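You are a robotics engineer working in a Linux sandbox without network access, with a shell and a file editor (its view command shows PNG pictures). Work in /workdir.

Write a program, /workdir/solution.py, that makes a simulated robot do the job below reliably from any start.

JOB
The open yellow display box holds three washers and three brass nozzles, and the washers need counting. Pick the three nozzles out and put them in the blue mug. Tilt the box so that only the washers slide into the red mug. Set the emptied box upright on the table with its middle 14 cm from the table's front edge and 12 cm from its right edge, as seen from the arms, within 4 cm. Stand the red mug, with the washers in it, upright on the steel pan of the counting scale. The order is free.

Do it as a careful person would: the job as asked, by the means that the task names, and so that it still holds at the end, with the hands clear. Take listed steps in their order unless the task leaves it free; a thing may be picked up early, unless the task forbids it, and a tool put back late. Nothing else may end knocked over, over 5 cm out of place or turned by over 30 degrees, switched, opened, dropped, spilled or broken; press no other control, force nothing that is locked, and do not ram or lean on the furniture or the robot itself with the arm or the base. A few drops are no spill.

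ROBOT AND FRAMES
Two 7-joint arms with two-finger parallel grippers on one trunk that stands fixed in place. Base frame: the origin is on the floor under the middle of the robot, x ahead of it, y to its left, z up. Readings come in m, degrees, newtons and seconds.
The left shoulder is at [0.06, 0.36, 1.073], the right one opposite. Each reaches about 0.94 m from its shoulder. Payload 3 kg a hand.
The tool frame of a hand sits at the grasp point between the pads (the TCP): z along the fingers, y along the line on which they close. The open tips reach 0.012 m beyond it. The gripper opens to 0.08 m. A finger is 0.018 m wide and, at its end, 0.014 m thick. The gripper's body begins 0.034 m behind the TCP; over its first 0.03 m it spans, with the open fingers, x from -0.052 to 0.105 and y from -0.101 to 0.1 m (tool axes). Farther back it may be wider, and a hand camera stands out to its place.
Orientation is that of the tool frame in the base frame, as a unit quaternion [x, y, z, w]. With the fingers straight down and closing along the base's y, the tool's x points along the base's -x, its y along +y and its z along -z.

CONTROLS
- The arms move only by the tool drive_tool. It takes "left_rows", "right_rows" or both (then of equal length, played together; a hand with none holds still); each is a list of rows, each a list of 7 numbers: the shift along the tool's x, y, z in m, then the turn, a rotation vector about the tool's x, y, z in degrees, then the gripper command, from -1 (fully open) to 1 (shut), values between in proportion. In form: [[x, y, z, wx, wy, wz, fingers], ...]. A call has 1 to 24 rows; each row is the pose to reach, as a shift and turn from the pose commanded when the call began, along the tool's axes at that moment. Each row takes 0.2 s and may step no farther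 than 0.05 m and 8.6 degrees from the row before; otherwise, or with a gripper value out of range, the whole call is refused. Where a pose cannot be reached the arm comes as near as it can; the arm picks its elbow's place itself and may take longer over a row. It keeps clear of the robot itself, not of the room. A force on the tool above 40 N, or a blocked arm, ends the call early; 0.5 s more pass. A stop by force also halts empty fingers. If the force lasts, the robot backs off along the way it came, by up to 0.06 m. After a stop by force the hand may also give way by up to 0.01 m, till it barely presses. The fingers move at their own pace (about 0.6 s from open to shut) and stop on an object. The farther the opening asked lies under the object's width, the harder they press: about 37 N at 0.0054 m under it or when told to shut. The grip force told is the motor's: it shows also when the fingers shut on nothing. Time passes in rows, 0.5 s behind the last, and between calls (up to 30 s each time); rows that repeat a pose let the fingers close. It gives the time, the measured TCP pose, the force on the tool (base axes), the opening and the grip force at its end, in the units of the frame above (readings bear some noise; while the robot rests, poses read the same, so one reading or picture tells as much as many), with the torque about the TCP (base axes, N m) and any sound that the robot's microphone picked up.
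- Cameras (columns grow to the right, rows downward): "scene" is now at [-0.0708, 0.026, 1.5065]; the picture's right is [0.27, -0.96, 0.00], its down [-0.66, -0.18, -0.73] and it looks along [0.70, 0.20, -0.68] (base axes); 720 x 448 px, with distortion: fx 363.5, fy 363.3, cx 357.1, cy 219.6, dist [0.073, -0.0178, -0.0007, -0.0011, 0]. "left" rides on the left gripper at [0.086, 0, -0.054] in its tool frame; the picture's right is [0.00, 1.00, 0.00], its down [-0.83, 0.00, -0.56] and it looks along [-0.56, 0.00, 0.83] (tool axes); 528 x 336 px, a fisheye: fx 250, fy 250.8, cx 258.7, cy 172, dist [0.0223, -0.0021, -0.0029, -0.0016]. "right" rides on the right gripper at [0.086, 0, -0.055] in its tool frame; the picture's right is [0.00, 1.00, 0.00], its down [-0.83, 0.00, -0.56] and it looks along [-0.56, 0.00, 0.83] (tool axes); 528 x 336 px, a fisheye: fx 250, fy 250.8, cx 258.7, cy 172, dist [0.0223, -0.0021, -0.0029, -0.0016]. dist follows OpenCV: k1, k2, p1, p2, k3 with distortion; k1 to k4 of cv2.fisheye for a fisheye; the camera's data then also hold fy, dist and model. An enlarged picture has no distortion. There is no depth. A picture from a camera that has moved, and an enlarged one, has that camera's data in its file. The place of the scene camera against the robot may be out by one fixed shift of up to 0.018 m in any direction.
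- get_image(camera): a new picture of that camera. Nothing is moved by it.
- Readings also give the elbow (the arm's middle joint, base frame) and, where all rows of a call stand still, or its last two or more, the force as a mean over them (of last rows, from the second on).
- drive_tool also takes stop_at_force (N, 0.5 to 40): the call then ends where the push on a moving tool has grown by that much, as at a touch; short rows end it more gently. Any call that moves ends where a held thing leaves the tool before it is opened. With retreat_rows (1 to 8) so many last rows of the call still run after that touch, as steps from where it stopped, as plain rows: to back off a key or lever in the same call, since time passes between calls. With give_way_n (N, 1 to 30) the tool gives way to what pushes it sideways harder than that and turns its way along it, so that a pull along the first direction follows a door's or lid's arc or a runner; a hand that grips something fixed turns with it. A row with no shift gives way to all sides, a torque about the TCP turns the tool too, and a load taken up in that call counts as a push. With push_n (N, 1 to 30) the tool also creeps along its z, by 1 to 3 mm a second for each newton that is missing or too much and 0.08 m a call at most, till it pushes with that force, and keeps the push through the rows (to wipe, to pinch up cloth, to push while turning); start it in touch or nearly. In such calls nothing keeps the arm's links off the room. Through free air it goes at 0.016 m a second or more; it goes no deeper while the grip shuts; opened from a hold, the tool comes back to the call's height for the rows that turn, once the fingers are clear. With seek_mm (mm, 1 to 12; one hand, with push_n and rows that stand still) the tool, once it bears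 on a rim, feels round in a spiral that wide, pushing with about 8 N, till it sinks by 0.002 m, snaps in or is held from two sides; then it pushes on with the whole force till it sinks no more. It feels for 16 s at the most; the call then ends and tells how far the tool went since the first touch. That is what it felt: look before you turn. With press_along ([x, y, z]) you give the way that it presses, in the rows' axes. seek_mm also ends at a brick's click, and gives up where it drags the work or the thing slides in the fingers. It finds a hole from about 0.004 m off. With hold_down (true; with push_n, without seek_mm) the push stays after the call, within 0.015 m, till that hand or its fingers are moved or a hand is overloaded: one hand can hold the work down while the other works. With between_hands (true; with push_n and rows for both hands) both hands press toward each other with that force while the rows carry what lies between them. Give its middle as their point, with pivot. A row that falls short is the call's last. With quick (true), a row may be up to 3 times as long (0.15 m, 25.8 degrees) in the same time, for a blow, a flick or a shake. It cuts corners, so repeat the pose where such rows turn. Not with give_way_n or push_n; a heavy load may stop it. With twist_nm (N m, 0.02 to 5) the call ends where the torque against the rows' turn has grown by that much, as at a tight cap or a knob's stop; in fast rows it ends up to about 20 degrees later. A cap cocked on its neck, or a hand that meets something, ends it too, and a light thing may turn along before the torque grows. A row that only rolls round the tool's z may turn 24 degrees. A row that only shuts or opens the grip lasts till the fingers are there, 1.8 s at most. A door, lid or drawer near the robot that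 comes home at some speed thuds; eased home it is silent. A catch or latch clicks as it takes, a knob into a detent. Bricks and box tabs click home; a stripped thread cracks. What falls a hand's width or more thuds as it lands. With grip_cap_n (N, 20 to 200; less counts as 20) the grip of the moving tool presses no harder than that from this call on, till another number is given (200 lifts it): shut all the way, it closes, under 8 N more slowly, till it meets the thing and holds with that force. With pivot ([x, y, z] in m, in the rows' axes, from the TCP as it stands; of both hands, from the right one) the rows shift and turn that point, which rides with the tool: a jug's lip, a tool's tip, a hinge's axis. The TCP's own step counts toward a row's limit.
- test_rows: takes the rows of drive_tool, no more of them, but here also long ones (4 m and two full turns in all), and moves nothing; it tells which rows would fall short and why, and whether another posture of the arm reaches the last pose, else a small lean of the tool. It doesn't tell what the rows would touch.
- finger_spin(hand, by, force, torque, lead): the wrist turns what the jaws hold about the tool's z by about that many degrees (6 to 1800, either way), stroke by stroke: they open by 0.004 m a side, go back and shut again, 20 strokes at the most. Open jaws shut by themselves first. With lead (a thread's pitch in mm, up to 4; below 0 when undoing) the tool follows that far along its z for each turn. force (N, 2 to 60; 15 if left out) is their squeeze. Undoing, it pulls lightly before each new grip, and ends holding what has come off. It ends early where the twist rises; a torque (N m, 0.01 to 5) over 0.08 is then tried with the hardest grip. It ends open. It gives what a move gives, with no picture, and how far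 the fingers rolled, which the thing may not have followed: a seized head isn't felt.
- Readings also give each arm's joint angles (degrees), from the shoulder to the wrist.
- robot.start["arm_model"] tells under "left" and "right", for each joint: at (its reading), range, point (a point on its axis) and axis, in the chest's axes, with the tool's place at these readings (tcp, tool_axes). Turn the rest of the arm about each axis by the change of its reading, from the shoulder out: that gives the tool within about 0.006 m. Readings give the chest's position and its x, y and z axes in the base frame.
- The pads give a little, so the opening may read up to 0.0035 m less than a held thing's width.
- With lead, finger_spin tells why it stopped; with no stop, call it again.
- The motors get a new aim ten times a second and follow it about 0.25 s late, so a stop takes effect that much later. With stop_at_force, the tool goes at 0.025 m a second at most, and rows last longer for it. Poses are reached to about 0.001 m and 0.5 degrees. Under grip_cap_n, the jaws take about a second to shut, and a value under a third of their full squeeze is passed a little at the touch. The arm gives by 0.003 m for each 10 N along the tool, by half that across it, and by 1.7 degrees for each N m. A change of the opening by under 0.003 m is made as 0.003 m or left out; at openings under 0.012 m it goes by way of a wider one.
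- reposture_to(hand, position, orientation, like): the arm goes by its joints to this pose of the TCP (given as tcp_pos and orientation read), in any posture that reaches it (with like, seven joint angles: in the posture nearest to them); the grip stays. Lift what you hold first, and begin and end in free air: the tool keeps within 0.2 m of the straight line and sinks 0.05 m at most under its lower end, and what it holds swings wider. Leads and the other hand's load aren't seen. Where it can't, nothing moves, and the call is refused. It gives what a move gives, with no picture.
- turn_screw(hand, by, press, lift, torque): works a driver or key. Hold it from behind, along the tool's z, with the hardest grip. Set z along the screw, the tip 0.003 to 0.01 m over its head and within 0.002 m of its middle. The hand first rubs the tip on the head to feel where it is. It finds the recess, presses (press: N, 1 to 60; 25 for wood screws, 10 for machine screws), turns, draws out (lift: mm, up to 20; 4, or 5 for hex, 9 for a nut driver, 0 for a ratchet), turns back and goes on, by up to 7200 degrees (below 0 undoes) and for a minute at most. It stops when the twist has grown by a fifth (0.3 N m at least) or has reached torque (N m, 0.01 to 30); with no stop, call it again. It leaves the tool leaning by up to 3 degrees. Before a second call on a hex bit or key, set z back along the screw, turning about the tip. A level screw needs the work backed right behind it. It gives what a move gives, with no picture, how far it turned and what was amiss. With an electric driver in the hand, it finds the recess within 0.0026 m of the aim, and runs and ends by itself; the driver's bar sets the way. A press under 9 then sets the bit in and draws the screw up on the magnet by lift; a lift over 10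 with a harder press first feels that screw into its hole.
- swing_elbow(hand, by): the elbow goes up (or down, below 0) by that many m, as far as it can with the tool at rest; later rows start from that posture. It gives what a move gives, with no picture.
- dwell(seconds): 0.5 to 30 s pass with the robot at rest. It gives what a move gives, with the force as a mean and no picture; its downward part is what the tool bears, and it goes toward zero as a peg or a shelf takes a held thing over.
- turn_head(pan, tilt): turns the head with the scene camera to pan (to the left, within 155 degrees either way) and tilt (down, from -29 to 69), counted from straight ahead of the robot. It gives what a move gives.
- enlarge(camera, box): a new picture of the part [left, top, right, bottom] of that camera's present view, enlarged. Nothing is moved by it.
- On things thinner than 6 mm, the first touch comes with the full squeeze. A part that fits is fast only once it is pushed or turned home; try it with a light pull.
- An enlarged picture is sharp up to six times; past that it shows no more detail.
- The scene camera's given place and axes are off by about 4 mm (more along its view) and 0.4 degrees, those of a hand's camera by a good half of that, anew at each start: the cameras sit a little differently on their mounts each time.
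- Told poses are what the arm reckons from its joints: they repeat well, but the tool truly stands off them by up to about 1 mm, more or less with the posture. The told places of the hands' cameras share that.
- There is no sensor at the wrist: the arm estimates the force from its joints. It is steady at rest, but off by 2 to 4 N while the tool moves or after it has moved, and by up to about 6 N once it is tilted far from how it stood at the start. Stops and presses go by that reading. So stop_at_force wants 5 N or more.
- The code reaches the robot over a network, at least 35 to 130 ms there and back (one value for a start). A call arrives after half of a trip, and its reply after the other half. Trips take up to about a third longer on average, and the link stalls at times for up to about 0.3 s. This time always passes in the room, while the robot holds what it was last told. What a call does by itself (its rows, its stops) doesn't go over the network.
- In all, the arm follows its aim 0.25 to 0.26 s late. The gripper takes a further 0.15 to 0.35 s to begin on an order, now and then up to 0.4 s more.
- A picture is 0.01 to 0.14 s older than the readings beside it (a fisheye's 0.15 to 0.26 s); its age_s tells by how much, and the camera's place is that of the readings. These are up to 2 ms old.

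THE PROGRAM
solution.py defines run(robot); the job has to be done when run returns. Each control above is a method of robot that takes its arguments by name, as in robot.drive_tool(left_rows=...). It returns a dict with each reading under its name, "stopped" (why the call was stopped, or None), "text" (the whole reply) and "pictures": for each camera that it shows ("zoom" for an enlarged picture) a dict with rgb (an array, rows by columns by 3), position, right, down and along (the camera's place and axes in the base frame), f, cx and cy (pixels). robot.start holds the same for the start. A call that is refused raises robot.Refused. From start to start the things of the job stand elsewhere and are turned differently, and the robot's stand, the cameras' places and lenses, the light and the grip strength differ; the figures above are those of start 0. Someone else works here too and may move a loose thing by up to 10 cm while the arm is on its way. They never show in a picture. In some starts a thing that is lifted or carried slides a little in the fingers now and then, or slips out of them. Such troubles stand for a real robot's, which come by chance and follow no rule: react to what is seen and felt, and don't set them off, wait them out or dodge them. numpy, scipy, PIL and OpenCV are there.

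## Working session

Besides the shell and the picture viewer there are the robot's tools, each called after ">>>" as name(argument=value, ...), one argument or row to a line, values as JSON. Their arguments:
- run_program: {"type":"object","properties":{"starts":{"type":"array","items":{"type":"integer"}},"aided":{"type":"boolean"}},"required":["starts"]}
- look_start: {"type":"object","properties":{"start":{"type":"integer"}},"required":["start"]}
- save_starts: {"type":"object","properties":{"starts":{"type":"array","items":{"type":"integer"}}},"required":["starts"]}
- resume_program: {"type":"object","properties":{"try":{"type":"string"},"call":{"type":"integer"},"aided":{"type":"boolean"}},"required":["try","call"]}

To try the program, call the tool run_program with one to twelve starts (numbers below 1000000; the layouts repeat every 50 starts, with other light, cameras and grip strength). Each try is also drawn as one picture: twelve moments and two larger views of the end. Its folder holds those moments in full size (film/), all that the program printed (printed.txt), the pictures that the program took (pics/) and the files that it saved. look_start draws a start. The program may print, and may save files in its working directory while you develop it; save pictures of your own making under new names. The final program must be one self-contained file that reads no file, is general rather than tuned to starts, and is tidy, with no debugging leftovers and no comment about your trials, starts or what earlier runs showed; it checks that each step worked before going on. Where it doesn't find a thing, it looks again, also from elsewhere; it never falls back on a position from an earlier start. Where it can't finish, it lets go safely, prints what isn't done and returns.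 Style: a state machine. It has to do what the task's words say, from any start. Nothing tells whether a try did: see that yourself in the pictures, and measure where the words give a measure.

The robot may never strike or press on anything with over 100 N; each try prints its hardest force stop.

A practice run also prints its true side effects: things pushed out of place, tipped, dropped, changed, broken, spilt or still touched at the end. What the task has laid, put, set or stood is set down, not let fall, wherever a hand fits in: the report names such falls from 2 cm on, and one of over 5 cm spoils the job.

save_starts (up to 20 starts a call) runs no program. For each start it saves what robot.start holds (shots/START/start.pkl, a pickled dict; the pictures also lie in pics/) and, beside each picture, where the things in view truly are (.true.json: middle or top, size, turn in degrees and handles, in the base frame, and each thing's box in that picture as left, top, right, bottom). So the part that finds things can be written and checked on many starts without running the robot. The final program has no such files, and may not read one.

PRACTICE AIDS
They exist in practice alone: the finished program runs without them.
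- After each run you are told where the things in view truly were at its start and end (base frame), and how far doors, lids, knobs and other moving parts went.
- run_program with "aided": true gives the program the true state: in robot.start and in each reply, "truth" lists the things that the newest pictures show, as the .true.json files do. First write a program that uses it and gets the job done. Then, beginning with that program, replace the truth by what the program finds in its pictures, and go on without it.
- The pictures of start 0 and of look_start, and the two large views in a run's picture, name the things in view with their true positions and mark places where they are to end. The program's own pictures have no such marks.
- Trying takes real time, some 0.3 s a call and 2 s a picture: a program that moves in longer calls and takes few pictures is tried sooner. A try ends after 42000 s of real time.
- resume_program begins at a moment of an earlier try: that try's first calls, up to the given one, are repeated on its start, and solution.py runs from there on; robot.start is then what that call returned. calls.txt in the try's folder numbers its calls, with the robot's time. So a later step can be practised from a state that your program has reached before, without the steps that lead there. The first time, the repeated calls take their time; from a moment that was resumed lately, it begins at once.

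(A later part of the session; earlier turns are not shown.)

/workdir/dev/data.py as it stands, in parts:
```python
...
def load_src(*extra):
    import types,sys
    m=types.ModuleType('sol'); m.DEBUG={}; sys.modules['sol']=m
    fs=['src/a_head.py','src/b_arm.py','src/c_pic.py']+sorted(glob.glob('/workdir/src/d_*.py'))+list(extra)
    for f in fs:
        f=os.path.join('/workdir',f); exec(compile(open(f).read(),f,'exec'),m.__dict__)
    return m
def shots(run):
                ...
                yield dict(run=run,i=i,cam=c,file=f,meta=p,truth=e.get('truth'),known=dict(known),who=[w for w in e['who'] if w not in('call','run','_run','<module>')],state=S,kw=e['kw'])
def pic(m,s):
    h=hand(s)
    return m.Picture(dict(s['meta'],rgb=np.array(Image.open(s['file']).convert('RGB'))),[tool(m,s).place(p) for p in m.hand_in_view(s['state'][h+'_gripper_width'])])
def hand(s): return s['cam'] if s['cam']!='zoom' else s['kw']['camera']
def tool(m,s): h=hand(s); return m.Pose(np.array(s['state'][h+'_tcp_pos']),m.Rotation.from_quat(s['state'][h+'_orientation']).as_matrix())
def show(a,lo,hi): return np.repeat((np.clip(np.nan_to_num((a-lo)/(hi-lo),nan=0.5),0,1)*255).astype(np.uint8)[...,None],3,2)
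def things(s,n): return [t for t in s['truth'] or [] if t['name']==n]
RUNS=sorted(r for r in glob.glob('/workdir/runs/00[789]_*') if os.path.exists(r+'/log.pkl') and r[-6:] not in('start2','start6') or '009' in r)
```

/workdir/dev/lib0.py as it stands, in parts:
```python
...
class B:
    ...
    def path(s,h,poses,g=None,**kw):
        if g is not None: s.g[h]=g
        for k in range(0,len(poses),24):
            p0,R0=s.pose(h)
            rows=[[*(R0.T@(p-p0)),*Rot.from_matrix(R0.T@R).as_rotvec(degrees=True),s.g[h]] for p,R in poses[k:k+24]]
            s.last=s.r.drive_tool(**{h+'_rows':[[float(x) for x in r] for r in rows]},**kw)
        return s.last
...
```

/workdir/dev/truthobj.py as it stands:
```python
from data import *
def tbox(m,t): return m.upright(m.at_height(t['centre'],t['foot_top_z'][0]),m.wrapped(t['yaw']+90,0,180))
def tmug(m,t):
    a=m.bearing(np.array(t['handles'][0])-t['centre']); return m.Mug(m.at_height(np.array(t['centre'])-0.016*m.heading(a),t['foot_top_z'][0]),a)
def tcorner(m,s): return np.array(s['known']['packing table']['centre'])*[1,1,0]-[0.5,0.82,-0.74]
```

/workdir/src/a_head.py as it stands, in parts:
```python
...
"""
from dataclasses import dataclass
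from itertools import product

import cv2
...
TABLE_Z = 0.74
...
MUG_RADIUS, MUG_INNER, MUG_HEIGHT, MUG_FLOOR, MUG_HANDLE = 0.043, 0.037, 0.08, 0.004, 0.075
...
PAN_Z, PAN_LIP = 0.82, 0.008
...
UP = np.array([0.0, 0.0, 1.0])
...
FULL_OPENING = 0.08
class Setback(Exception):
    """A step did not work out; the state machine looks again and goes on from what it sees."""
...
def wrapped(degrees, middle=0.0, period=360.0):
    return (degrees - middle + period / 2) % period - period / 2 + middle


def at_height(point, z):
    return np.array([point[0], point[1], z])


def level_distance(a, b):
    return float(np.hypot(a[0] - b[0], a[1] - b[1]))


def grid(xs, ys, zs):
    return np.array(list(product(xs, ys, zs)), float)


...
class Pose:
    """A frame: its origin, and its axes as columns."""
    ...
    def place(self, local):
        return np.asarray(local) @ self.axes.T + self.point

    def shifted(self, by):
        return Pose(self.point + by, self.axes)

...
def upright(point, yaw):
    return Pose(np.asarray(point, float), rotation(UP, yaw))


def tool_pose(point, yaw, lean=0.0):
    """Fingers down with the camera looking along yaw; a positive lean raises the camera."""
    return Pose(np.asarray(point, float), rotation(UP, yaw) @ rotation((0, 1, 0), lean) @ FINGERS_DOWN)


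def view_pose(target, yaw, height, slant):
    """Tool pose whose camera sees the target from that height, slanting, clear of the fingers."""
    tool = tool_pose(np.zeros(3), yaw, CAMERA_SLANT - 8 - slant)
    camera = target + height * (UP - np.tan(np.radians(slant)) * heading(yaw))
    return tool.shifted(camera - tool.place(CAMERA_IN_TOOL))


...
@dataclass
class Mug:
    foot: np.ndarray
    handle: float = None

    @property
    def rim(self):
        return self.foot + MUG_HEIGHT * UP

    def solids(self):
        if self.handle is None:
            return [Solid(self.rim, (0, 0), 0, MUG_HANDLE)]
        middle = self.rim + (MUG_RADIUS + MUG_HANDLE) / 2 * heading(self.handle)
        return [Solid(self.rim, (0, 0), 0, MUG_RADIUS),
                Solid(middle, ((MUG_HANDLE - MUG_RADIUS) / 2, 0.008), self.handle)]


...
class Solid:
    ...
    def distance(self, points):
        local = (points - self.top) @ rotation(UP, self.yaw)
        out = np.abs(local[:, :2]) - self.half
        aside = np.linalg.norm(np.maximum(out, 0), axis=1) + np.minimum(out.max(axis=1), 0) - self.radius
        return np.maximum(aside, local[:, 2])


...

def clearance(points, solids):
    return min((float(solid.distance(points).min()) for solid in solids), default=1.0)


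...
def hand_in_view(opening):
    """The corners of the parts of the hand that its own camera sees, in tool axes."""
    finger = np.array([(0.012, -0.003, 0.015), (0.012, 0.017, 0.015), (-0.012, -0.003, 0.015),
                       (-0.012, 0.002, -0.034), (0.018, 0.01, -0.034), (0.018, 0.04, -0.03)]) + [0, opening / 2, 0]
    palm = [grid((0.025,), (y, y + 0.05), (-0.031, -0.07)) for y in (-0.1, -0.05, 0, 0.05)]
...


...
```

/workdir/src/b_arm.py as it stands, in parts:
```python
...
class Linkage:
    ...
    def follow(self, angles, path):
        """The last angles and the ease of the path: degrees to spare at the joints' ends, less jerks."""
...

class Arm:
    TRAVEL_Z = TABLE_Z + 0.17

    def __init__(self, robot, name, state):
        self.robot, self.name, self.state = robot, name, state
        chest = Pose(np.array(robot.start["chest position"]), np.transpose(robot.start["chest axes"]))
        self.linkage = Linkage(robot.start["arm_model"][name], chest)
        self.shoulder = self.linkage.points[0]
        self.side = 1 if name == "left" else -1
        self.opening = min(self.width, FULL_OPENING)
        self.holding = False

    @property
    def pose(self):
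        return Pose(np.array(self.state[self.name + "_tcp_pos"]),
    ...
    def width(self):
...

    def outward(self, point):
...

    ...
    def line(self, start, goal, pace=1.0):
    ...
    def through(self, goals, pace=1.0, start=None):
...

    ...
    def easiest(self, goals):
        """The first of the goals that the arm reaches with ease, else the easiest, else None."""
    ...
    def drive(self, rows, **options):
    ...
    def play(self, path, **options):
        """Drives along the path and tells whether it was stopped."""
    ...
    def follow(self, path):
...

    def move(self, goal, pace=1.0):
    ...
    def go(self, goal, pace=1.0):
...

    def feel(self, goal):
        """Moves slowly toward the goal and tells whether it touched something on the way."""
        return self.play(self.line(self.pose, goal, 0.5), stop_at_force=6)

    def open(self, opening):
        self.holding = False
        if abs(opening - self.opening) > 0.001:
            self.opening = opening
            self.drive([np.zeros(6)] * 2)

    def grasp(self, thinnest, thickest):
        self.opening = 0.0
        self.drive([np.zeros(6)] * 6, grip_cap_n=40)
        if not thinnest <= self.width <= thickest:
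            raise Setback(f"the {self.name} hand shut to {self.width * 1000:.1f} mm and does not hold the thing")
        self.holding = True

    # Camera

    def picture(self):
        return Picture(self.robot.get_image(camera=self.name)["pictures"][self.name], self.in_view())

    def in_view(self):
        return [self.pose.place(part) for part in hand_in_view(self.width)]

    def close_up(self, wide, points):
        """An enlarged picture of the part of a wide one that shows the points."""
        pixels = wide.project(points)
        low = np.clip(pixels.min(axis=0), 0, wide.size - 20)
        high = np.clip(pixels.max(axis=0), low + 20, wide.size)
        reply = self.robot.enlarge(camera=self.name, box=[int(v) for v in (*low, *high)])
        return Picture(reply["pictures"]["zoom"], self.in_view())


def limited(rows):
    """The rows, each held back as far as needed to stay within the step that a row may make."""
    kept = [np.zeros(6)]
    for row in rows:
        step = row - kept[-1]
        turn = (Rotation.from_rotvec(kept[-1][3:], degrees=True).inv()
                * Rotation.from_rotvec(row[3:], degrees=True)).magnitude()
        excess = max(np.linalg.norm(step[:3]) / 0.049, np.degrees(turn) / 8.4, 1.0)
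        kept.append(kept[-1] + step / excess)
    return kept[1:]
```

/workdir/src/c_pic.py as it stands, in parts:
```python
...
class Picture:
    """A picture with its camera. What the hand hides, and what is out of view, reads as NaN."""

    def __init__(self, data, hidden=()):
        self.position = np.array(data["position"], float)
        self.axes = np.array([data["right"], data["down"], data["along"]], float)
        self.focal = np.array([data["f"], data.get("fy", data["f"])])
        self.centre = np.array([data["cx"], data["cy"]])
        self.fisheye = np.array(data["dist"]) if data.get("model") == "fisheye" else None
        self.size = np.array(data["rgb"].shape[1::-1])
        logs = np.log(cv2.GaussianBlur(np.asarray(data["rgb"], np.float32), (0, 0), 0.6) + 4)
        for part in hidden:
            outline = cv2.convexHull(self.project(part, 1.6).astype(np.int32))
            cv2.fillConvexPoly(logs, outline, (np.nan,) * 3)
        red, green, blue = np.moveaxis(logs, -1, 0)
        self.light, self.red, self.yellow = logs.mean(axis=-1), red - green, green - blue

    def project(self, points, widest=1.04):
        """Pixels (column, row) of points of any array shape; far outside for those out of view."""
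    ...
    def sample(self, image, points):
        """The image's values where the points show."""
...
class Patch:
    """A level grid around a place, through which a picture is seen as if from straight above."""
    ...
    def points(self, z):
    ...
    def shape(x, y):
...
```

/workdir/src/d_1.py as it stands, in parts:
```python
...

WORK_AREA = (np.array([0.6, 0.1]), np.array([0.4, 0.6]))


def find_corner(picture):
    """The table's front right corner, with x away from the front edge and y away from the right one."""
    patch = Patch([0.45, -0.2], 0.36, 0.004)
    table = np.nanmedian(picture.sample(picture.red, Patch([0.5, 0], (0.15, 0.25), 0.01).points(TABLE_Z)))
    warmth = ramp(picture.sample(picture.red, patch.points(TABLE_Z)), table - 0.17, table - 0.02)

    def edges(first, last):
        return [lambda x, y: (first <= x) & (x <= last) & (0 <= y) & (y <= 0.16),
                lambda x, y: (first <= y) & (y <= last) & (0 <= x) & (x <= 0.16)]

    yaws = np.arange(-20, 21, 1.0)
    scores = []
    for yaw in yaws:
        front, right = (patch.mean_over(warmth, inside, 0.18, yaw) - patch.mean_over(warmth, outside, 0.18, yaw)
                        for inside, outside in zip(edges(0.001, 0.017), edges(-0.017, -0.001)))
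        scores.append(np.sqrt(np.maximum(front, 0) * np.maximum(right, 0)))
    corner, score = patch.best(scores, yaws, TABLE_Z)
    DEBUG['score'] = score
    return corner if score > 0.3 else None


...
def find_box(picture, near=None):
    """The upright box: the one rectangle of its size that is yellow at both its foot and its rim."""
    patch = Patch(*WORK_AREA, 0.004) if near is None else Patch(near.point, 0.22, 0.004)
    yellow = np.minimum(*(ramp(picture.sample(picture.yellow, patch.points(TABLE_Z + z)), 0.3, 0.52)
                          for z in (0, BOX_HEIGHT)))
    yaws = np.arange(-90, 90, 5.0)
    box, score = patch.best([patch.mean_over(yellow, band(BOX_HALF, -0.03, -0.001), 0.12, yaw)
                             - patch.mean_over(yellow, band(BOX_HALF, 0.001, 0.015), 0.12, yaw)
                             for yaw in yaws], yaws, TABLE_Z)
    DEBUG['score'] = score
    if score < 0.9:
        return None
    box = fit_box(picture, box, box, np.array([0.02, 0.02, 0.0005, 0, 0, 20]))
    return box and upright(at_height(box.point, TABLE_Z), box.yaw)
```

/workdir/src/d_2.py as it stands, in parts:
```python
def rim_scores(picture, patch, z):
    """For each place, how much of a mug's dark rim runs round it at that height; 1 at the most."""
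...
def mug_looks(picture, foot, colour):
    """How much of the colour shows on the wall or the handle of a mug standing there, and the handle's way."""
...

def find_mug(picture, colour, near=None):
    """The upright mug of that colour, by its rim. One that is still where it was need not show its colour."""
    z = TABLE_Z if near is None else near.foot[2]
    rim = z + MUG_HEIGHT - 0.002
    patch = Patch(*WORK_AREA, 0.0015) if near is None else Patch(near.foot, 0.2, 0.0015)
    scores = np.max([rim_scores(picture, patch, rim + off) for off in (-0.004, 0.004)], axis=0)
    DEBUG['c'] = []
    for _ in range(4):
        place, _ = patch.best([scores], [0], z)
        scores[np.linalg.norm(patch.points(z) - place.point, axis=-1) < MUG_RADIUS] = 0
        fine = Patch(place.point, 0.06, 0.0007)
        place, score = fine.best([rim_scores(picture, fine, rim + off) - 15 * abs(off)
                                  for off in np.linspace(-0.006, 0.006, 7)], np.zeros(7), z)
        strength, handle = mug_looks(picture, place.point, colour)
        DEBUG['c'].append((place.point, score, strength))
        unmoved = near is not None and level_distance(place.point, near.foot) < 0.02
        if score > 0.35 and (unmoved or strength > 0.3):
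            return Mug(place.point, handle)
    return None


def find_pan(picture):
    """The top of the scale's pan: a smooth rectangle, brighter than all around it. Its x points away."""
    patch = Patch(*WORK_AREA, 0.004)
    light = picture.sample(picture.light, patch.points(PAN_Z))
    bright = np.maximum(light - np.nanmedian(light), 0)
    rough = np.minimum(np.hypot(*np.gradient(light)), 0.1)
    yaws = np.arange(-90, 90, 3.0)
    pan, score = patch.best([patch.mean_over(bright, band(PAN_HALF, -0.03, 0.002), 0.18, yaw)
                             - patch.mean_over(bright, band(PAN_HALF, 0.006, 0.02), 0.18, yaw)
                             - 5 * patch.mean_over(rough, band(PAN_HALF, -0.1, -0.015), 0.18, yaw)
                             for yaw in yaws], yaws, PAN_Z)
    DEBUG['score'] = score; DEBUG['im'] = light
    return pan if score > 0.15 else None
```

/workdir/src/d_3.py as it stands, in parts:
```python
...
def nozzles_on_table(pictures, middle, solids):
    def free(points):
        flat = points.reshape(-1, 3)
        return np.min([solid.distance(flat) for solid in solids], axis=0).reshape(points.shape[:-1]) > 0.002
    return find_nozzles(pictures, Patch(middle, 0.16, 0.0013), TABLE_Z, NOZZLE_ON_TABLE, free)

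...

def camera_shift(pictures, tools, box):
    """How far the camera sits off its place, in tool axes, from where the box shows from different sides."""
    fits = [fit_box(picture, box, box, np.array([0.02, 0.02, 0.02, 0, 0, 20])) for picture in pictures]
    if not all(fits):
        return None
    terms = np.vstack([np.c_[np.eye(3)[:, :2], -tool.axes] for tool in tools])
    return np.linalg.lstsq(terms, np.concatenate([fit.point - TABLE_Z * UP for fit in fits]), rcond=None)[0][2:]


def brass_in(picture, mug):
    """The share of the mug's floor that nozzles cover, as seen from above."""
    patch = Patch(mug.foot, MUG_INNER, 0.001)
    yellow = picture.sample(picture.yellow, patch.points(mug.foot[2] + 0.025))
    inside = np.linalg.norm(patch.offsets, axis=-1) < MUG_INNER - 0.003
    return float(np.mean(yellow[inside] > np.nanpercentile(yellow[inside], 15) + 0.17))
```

View /workdir/start0/pics/000_scene.png

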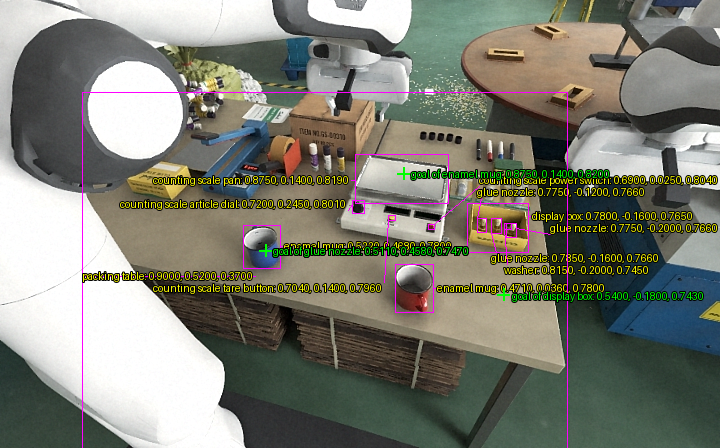

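```bash
cd /workdir && mkdir -p dev/old && cp src/*.py dev/old/ && cat src/d_1.py src/d_2.py src/d_3.py | grep -v 'DEBUG' > /tmp/d_find.py && rm src/d_1.py src/d_2.py src/d_3.py && cp /tmp/d_find.py src/d_find.py && python - <<'EOF'
import re
p='/workdir/src/d_find.py'; s=open(p).read()
s=s.replace('''def find_corner(picture):''','''def find_corner(picture, near=None):''')
s=s.replace('''    patch = Patch([0.45, -0.2], 0.36, 0.004)
''','''    patch = Patch(FRONT_RIGHT if near is None else near.point, 0.36, 0.004)
''')
s=s.replace('''WORK_AREA = (np.array([0.6, 0.1]), np.array([0.4, 0.6]))
''','''# Each finder takes a picture and, if there is one, the last sighting to search around.
# It returns None where the thing does not show.

WORK_AREA = (np.array([0.6, 0.1]), np.array([0.4, 0.6]))
FRONT_RIGHT = np.array([0.45, -0.2])
''')
s=s.replace('''    return box and upright(at_height(box.point, TABLE_Z), box.yaw)
''','''    return box and upright(at_height(box.point, TABLE_Z), wrapped(box.yaw, near.yaw if near else 0, 180))
''')
s=s.replace('def find_mug(picture, colour, near=None):','def find_mug(colour, picture, near=None):')
s=s.replace('''            return Mug(place.point, handle)
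''','''            return Mug(place.point, near.handle if unmoved and handle is None else handle)
''')
s=s.replace('''def find_pan(picture):''','''def find_pan(picture, near=None):''')
s=s.replace('''    patch = Patch(*WORK_AREA, 0.004)
    light = picture.sample(picture.light, patch.points(PAN_Z))''','''    patch = Patch(*WORK_AREA, 0.004) if near is None else Patch(near.point, 0.4, 0.004)
    light = picture.sample(picture.light, patch.points(PAN_Z))''')
s=s.replace('near.foot','near.point').replace('mug.foot','mug.point')
s=s.replace('''    def free(points):
        flat = points.reshape(-1, 3)
        return np.min([solid.distance(flat) for solid in solids], axis=0).reshape(points.shape[:-1]) > 0.002
''','''    def free(points):
        return distances(points, solids) > 0.002
''')
s=s.replace('''def camera_shift(pictures, tools, box):''','''def camera_shift(pictures, box):''')
s=s.replace('''-tool.axes] for tool in tools])''','''-picture.tool.axes] for picture in pictures])''')
s=s.rstrip('\n')+'\n\n\n'
open(p,'w').write(s)

p='/workdir/src/a_head.py'; s=open(p).read()
s=s.replace('''from dataclasses import dataclass
from itertools import product
''','''from contextlib import suppress
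from dataclasses import dataclass
from functools import partial
from itertools import product
''')
s=s.replace('''class Mug:
    foot: np.ndarray
    handle: float = None

    @property
    def rim(self):
        return self.foot + MUG_HEIGHT * UP
''','''class Mug:
    """The middle of its foot, and the way its handle points if that has been seen."""
    point: np.ndarray
    handle: float = None

    @property
    def rim(self):
        return self.point + MUG_HEIGHT * UP
''')
s=s.replace('''        out = np.abs(local[:, :2]) - self.half
        aside = np.linalg.norm(np.maximum(out, 0), axis=1) + np.minimum(out.max(axis=1), 0) - self.radius
        return np.maximum(aside, local[:, 2])
''','''        out = np.abs(local[..., :2]) - self.half
        aside = np.linalg.norm(np.maximum(out, 0), axis=-1) + np.minimum(out.max(axis=-1), 0) - self.radius
        return np.maximum(aside, local[..., 2])
''')
s=s.replace('''def clearance(points, solids):
    return min((float(solid.distance(points).min()) for solid in solids), default=1.0)
''','''def distances(points, solids):
    return np.min([solid.distance(points) for solid in solids], axis=0)


def clearance(points, solids):
    return float(distances(points, solids).min())
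''')
open(p,'w').write(s)

p='/workdir/src/c_pic.py'; s=open(p).read()
s=s.replace('''    """A picture with its camera. What the hand hides, and what is out of view, reads as NaN."""

    def __init__(self, data, hidden=()):
        self.position = np.array(data["position"], float)
''','''    """A picture from a hand's camera. What the hand hides, and what is out of view, reads as NaN."""

    def __init__(self, data, tool, opening, shift):
        self.tool = tool
        self.position = np.array(data["position"], float) + tool.axes @ shift
''')
s=s.replace('''        for part in hidden:
            outline = cv2.convexHull(self.project(part, 1.6).astype(np.int32))''','''        for part in hand_in_view(opening):
            outline = cv2.convexHull(self.project(tool.place(part), 1.6).astype(np.int32))''')
open(p,'w').write(s)

p='/workdir/src/b_arm.py'; s=open(p).read()
s=s.replace('''class Arm:
    TRAVEL_Z = TABLE_Z + 0.17
''','''class Arm:
    """One arm with its hand and camera. Both arms share the dict of the latest readings."""
    TRAVEL_Z = TABLE_Z + 0.175
    TOUCH, GRIP = 7, 40
''')
s=s.replace('''        self.holding = False

    @property
    def pose''','''        self.camera_shift = np.zeros(3)
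        self.taken_at = None

    @property
    def holding(self):
        return self.taken_at is not None

    @property
    def pose''')
s=s.replace('''            self.holding = False
            raise Setback(f"the {self.name} hand lost what it held")''','''            self.taken_at = None
            raise Setback(f"the {self.name} hand lost what it held")''')
i=s.index('    def feel(self, goal):'); j=s.index('def limited(rows):')
s=s[:i]+'''    def feel(self, goal):
        """Moves slowly toward the goal and tells whether something, felt twice, is in the way."""
        return all(self.play(self.line(self.pose, goal, 0.5), stop_at_force=self.TOUCH) for _ in range(2))

    def park(self):
        goal = tool_pose([0.4, 0.6 * self.side, 1.13], 0)
        if np.linalg.norm(self.pose.point - goal.point) > 0.02:
            self.go(goal)

    # Hand

    def open(self, opening):
        if abs(opening - self.opening) > 0.001:
            self.opening = opening
            self.drive([np.zeros(6)] * 2)

    def take(self, tool, thinnest, thickest):
        """Comes down to the pose, shuts the hand and checks that it holds something of that width."""
        if self.feel(tool):
            raise Setback(f"the {self.name} hand met something before it had reached its grip")
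        self.opening = 0.0
        self.drive([np.zeros(6)] * 6, grip_cap_n=self.GRIP)
        if not thinnest <= self.width <= thickest:
            raise Setback(f"the {self.name} hand shut to {self.width * 1000:.1f} mm and does not hold the thing")
        self.taken_at = tool

    def release(self, by=0.02):
        """Opens the hand a little and rises clear."""
        self.taken_at = None
        self.open(min(max(self.opening, self.width + by), FULL_OPENING))
        self.move(self.pose.shifted(max(0.05, self.TRAVEL_Z - self.pose.point[2]) * UP), 0.7)

    def set_down(self, tool):
        """Lowers what the hand holds until it bears on what is under it, and lets go."""
        if not self.feel(tool.shifted(-0.012 * UP)) or self.pose.point[2] > tool.point[2] + 0.02:
            raise Setback(f"the {self.name} hand did not feel its load come to rest where it should")
        self.release(0.014)

    def put_back(self):
        """Returns what the hand holds, level again, to where it was taken."""
        lifted = self.pose.shifted(max(0.05, self.TRAVEL_Z - self.pose.point[2]) * UP)
        self.follow(self.through([lifted, Pose(at_height(self.taken_at.point, lifted.point[2]), self.taken_at.axes)], 0.5))
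        self.set_down(self.taken_at)

    # Camera

    def aim(self, target, height, slant, turn=0):
        """Takes the camera to see the target, looking along the arm but for the turn, as nearly as it can."""
        goal = self.easiest(view_pose(target, self.outward(target) + (turn + off) * self.side, height, slant + more)
                            for more in (0, 15, 30) for off in (0, 20, -20, 45, -45, 90))
        if goal is None:
            raise Setback(f"the {self.name} camera cannot be brought to look at {target.round(2)}")
        self.open(FULL_OPENING)
        self.go(goal)

    def picture(self):
        data = self.robot.get_image(camera=self.name)["pictures"][self.name]
        return Picture(data, self.pose, self.width, self.camera_shift)

    def close_up(self, wide, points):
        """An enlarged picture of the part of a wide one that shows the points."""
        pixels = wide.project(points)
        low = np.clip(pixels.min(axis=0), 0, wide.size - 20)
        high = np.clip(pixels.max(axis=0), low + 20, wide.size)
        data = self.robot.enlarge(camera=self.name, box=[int(v) for v in (*low, *high)])["pictures"]["zoom"]
        return Picture(data, self.pose, self.width, self.camera_shift)


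'''+s[j:]
open(p,'w').write(s)

p='/workdir/dev/data.py'; s=open(p).read()
i=s.index('def pic(m,s):'); j=s.index('def hand(s)')
s=s[:i]+'''def pic(m,s,shift=np.zeros(3)):
    h=hand(s)
    return m.Picture(dict(s['meta'],rgb=np.array(Image.open(s['file']).convert('RGB'))),tool(m,s),s['state'][h+'_gripper_width'],shift)
'''+s[j:]
open(p,'w').write(s)
EOF
cat > dev/t_survey.py <<'EOF'
import sys,time; sys.path.insert(0,'/workdir/dev')
from truthobj import *
from functools import partial
m=load_src()
for r in RUNS:
    S=[s for s in shots(r) if s['cam'] in('left','right') and 'survey' in s['who']]; line=r[-7:]
    K=S[-1]['known']; c=tcorner(m,S[-1])
    mugs=sorted({round(t['centre'][1],3):tmug(m,t) for s in S for t in things(s,'enamel mug')}.values(),key=lambda g:g.point[1])
    T=dict(corner=c,pan=c+[0.475,0.44,0.08],box=tbox(m,things(S[0],'display box')[0]).point,red=mugs[0].point,blue=mugs[-1].point)
    F=dict(corner=m.find_corner,pan=m.find_pan,box=m.find_box,red=partial(m.find_mug,'red'),blue=partial(m.find_mug,'blue'))
    for s in S:
        p=pic(m,s); line+=' |'
        for n,f in F.items():
            t=f(p)
            if t: line+=f" {n[:3]} {m.level_distance(t.point,T[n])*1000:.0f}@{np.degrees(np.arctan2(m.level_distance(t.point,p.position),p.position[2]-t.point[2])):.0f}"
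    print(line,flush=True)
EOF
time python dev/t_survey.py 2>&1 | tail -30
```

```text
_start0 | cor 4@14 box 4@40 red 4@31 | cor 2@53 red 4@27 blu 2@28 | cor 74@51 pan 4@41 box 3@43
_start1 | cor 3@8 box 4@41 red 4@34 | cor 3@51 red 5@23 blu 6@19 | cor 82@48 pan 4@40 box 2@40 blu 1@24
_start3 | cor 6@13 box 7@37 blu 12@47 | cor 2@51 pan 34@47 box 1@48 blu 1@11 | cor 132@48 pan 2@35 box 3@38 red 3@15
_start4 | cor 2@14 box 1@40 red 6@37 | cor 7@53 red 7@34 blu 8@18 | cor 78@50 pan 7@40 box 6@43 red 4@17
_start5 | cor 0@17 box 3@36 | cor 13@54 pan 22@49 box 8@51 blu 8@16 | cor 124@51 pan 4@35 box 6@42 red 3@28
_start7 | cor 4@15 pan 484@13 box 4@40 red 5@35 blu 7@52 | cor 6@53 red 7@26 blu 7@21 | cor 78@50 pan 5@41 box 4@43 blu 4@18
_start8 | cor 2@13 box 4@37 blu 11@46 | cor 6@51 pan 18@49 box 7@48 red 12@31 blu 4@3 | cor 128@47 pan 5@35 box 3@38 red 5@19
start10 | cor 4@18 box 5@36 red 12@44 blu 11@53 | cor 0@53 pan 34@48 box 8@51 red 1@7 blu 4@17 | cor 124@51 pan 1@35 box 5@42 blu 1@26
start11 | cor 2@22 box 2@31 red 10@44 blu 185@44 | cor 8@53 pan 11@46 box 7@50 red 4@11 blu 8@19 | cor 178@50 pan 8@28 box 5@41
start12 | cor 3@26 box 5@31 red 6@27 blu 19@54 | cor 15@55 pan 15@48 box 2@52 red 9@29 blu 7@24 | cor 238@52 pan 7@30 blu 4@25
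start13 | cor 4@22 box 3@31 red 6@37 | cor 4@54 pan 8@47 box 7@50 red 2@18 blu 7@24 | cor 174@50 pan 3@29 box 7@41
start14 | cor 6@20 box 4@40 red 4@45 | cor 3@55 pan 62@56 box 4@54 red 9@26 blu 5@10 | cor 146@53 pan 9@41 box 5@47 red 4@3
_start2 | cor 4@17 box 5@36 red 8@42 | cor 0@53 pan 17@50 box 9@51 red 6@21 blu 3@28 | cor 128@51 pan 5@35 box 6@42 red 1@5 blu 4@30
_start6 | cor 4@21 pan 69@59 box 2@31 red 4@33 blu 8@48 | cor 2@54 pan 8@47 box 7@50 red 5@26 blu 2@2 | cor 178@51 pan 9@28 box 4@41
_start9 | cor 4@17 box 5@36 red 6@43 | cor 4@53 pan 34@48 box 5@51 red 5@12 blu 8@24 | cor 124@50 pan 6@35 box 5@42 blu 4@30
real	2m0.413s
user	1m58.893s
sys	0m3.272s
```

```bash
cd /workdir && cat > dev/t_col.py <<'EOF'
import sys,time; sys.path.insert(0,'/workdir/dev')
from truthobj import *
m=load_src(); rows=[]
for r in RUNS:
    S=[s for s in shots(r) if s['cam'] in('left','right') or (s['cam']=='zoom' and hand(s)=='right')]
    mugs=sorted({round(t['centre'][1],3):tmug(m,t) for s in S[:5] for t in things(s,'enamel mug')}.values(),key=lambda g:g.point[1])
    T=dict(red=mugs[0],blue=mugs[-1])
    for s in S:
        if 'carry_mug' in s['who'] or not s['who']: continue
        p=pic(m,s)
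        for n,g in T.items():
            sc=max(m.rim_scores(p,m.Patch(g.point,0.06,0.0012),0.818+o).max() for o in(-0.004,0,0.004))
            if sc<0.35: continue
            a=np.degrees(np.arctan2(m.level_distance(g.point,p.position),p.position[2]-0.74))
            own=m.mug_looks(p,g.point,n)[0]; oth=m.mug_looks(p,g.point,'red' if n=='blue' else 'blue')[0]
            rows.append((n,a,sc,own,oth,r[-7:],s['i'],s['who'][-1]))
print(len(rows))
print('other>0.15:'); 
for x in rows:
    if x[4]>0.15: print(x[0],np.round(x[1:5],2),x[5:])
print('own<0.45:',sum(x[3]<0.45 for x in rows),' <0.3:',sum(x[3]<0.3 for x in rows))
for x in rows:
    if x[3]<0.45 and x[7]=='survey': print(x[0],np.round(x[1:5],2),x[5:])
EOF
time python dev/t_col.py 2>&1 | tail -50
cat > /tmp/t.py <<'EOF'
import sys; sys.path.insert(0,'/workdir/dev')
from truthobj import *
m=load_src()
ob=m.Patch.best
def best(s,*a):
    r=ob(s,*a); print(r[0].point.round(3),round(r[1],2)); return r
m.Patch.best=best
for r in RUNS:
    if r.endswith(('start7','start6')):
        S=[s for s in shots(r) if s['cam'] in('left','right') and 'survey' in s['who']]
        for s in S: m.find_pan(pic(m,s))
EOF
python /tmp/t.py
```

```text
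256
other>0.15:
red [44.91  0.4   0.92  0.49] ('start11', 4, '_run_code')
own<0.45: 18  <0.3: 7
[ 0.492 -0.156  0.82 ] 0.18
[ 0.492 -0.064  0.82 ] 0.14
[0.872 0.144 0.82 ] 0.61
[0.816 0.196 0.82 ] 0.16
[0.776 0.148 0.82 ] 0.32
[0.772 0.148 0.82 ] 0.52
real	0m43.692s
user	0m43.003s
sys	0m0.392s
```

```bash
cd /workdir && python - <<'EOF'
p='/workdir/src/d_find.py'; s=open(p).read()
s=s.replace("return pan if score > 0.15 else None","return pan if score > 0.3 else None")
s=s.replace('''        strength, handle = mug_looks(picture, place.point, colour)
''','''        strength, handle = mug_looks(picture, place.point, colour)
        rival, _ = mug_looks(picture, place.point, "blue" if colour == "red" else "red")
''')
s=s.replace("if score > 0.35 and (unmoved or strength > 0.3):","if score > 0.35 and (unmoved or strength > 0.3) and rival < max(strength, 0.3):")
open(p,'w').write(s)
EOF
cat > /tmp/t.py <<'EOF'
import sys; sys.path.insert(0,'/workdir/dev')
from truthobj import *
m=load_src()
ob=m.Patch.best; last=[0]
def best(s,*a):
    r=ob(s,*a); last[0]=r[1]; return r
m.Patch.best=best
for r in RUNS:
    S=[s for s in shots(r) if s['cam'] in('left','right') and 'survey' in s['who']]; line=r[-7:]+str(tcorner(m,S[-1]).round(2))
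    for s in S:
        p=pic(m,s); c=m.find_corner(p)
        if c:
            t=np.linspace(0,0.16,17)
            v=[np.isfinite(p.sample(p.red,c.place(q))).mean() for q in (m.grid((-0.012,),t,(0,)),m.grid(t,(-0.012,),(0,)))]
            line+=f" | {m.level_distance(c.point,tcorner(m,S[-1]))*1000:.0f} sc {last[0]:.2f} vis {np.round(v,2)} yaw {c.yaw:.0f}"
    print(line)
EOF
python /tmp/t.py
```

```text
_start0[ 0.4  -0.3   0.74] | 4 sc 1.99 vis [1. 1.] yaw 0 | 2 sc 1.78 vis [1. 1.] yaw 0 | 74 sc 0.77 vis [0.   0.59] yaw 0
_start1[ 0.4  -0.25  0.74] | 3 sc 1.96 vis [1. 1.] yaw 0 | 3 sc 1.66 vis [1. 1.] yaw 0 | 82 sc 0.93 vis [0.18 0.82] yaw 0
_start3[ 0.35 -0.25  0.74] | 6 sc 1.65 vis [1. 1.] yaw 0 | 2 sc 1.38 vis [1. 1.] yaw 0 | 132 sc 0.99 vis [0.18 0.82] yaw 0
_start4[ 0.4  -0.3   0.74] | 2 sc 1.96 vis [1. 1.] yaw 0 | 7 sc 1.66 vis [1. 1.] yaw 0 | 78 sc 0.76 vis [0.06 0.65] yaw 0
_start5[ 0.35 -0.3   0.74] | 0 sc 1.84 vis [1. 1.] yaw 0 | 13 sc 1.44 vis [1. 1.] yaw 0 | 124 sc 0.65 vis [0.   0.59] yaw 0
_start7[ 0.4  -0.3   0.74] | 4 sc 1.95 vis [1. 1.] yaw 0 | 6 sc 1.57 vis [1. 1.] yaw 0 | 78 sc 0.66 vis [0.06 0.65] yaw 0
_start8[ 0.35 -0.25  0.74] | 2 sc 1.70 vis [1. 1.] yaw 0 | 6 sc 1.50 vis [1. 1.] yaw 0 | 128 sc 1.02 vis [0.18 0.88] yaw 0
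start10[ 0.35 -0.3   0.74] | 4 sc 1.86 vis [1. 1.] yaw 0 | 0 sc 1.47 vis [1. 1.] yaw 0 | 124 sc 0.77 vis [0.   0.59] yaw 0
start11[ 0.3  -0.3   0.74] | 2 sc 1.71 vis [1. 1.] yaw 0 | 8 sc 1.02 vis [0.88 0.88] yaw 0 | 178 sc 0.81 vis [0.06 0.65] yaw 0
start12[ 0.3  -0.35  0.74] | 3 sc 1.89 vis [1. 1.] yaw 0 | 15 sc 0.72 vis [0.59 0.59] yaw 0 | 238 sc 0.54 vis [0.71 0.76] yaw 1
start13[ 0.3  -0.3   0.74] | 4 sc 1.73 vis [1. 1.] yaw 0 | 4 sc 1.00 vis [0.82 0.82] yaw 0 | 174 sc 0.81 vis [0.   0.59] yaw 0
start14[ 0.4  -0.35  0.74] | 6 sc 1.97 vis [1. 1.] yaw 0 | 3 sc 1.71 vis [1. 1.] yaw 0 | 146 sc 0.56 vis [0.71 0.76] yaw 1
_start2[ 0.35 -0.3   0.74] | 4 sc 1.87 vis [1. 1.] yaw 0 | 0 sc 1.28 vis [1. 1.] yaw 0 | 128 sc 0.80 vis [0.06 0.65] yaw 0
_start6[ 0.3  -0.3   0.74] | 4 sc 1.75 vis [1. 1.] yaw 0 | 2 sc 1.10 vis [0.76 0.76] yaw 0 | 178 sc 0.79 vis [0.   0.59] yaw 0
_start9[ 0.35 -0.3   0.74] | 4 sc 1.80 vis [1. 1.] yaw 0 | 4 sc 1.60 vis [1. 1.] yaw 0 | 124 sc 0.76 vis [0.   0.65] yaw 0
```

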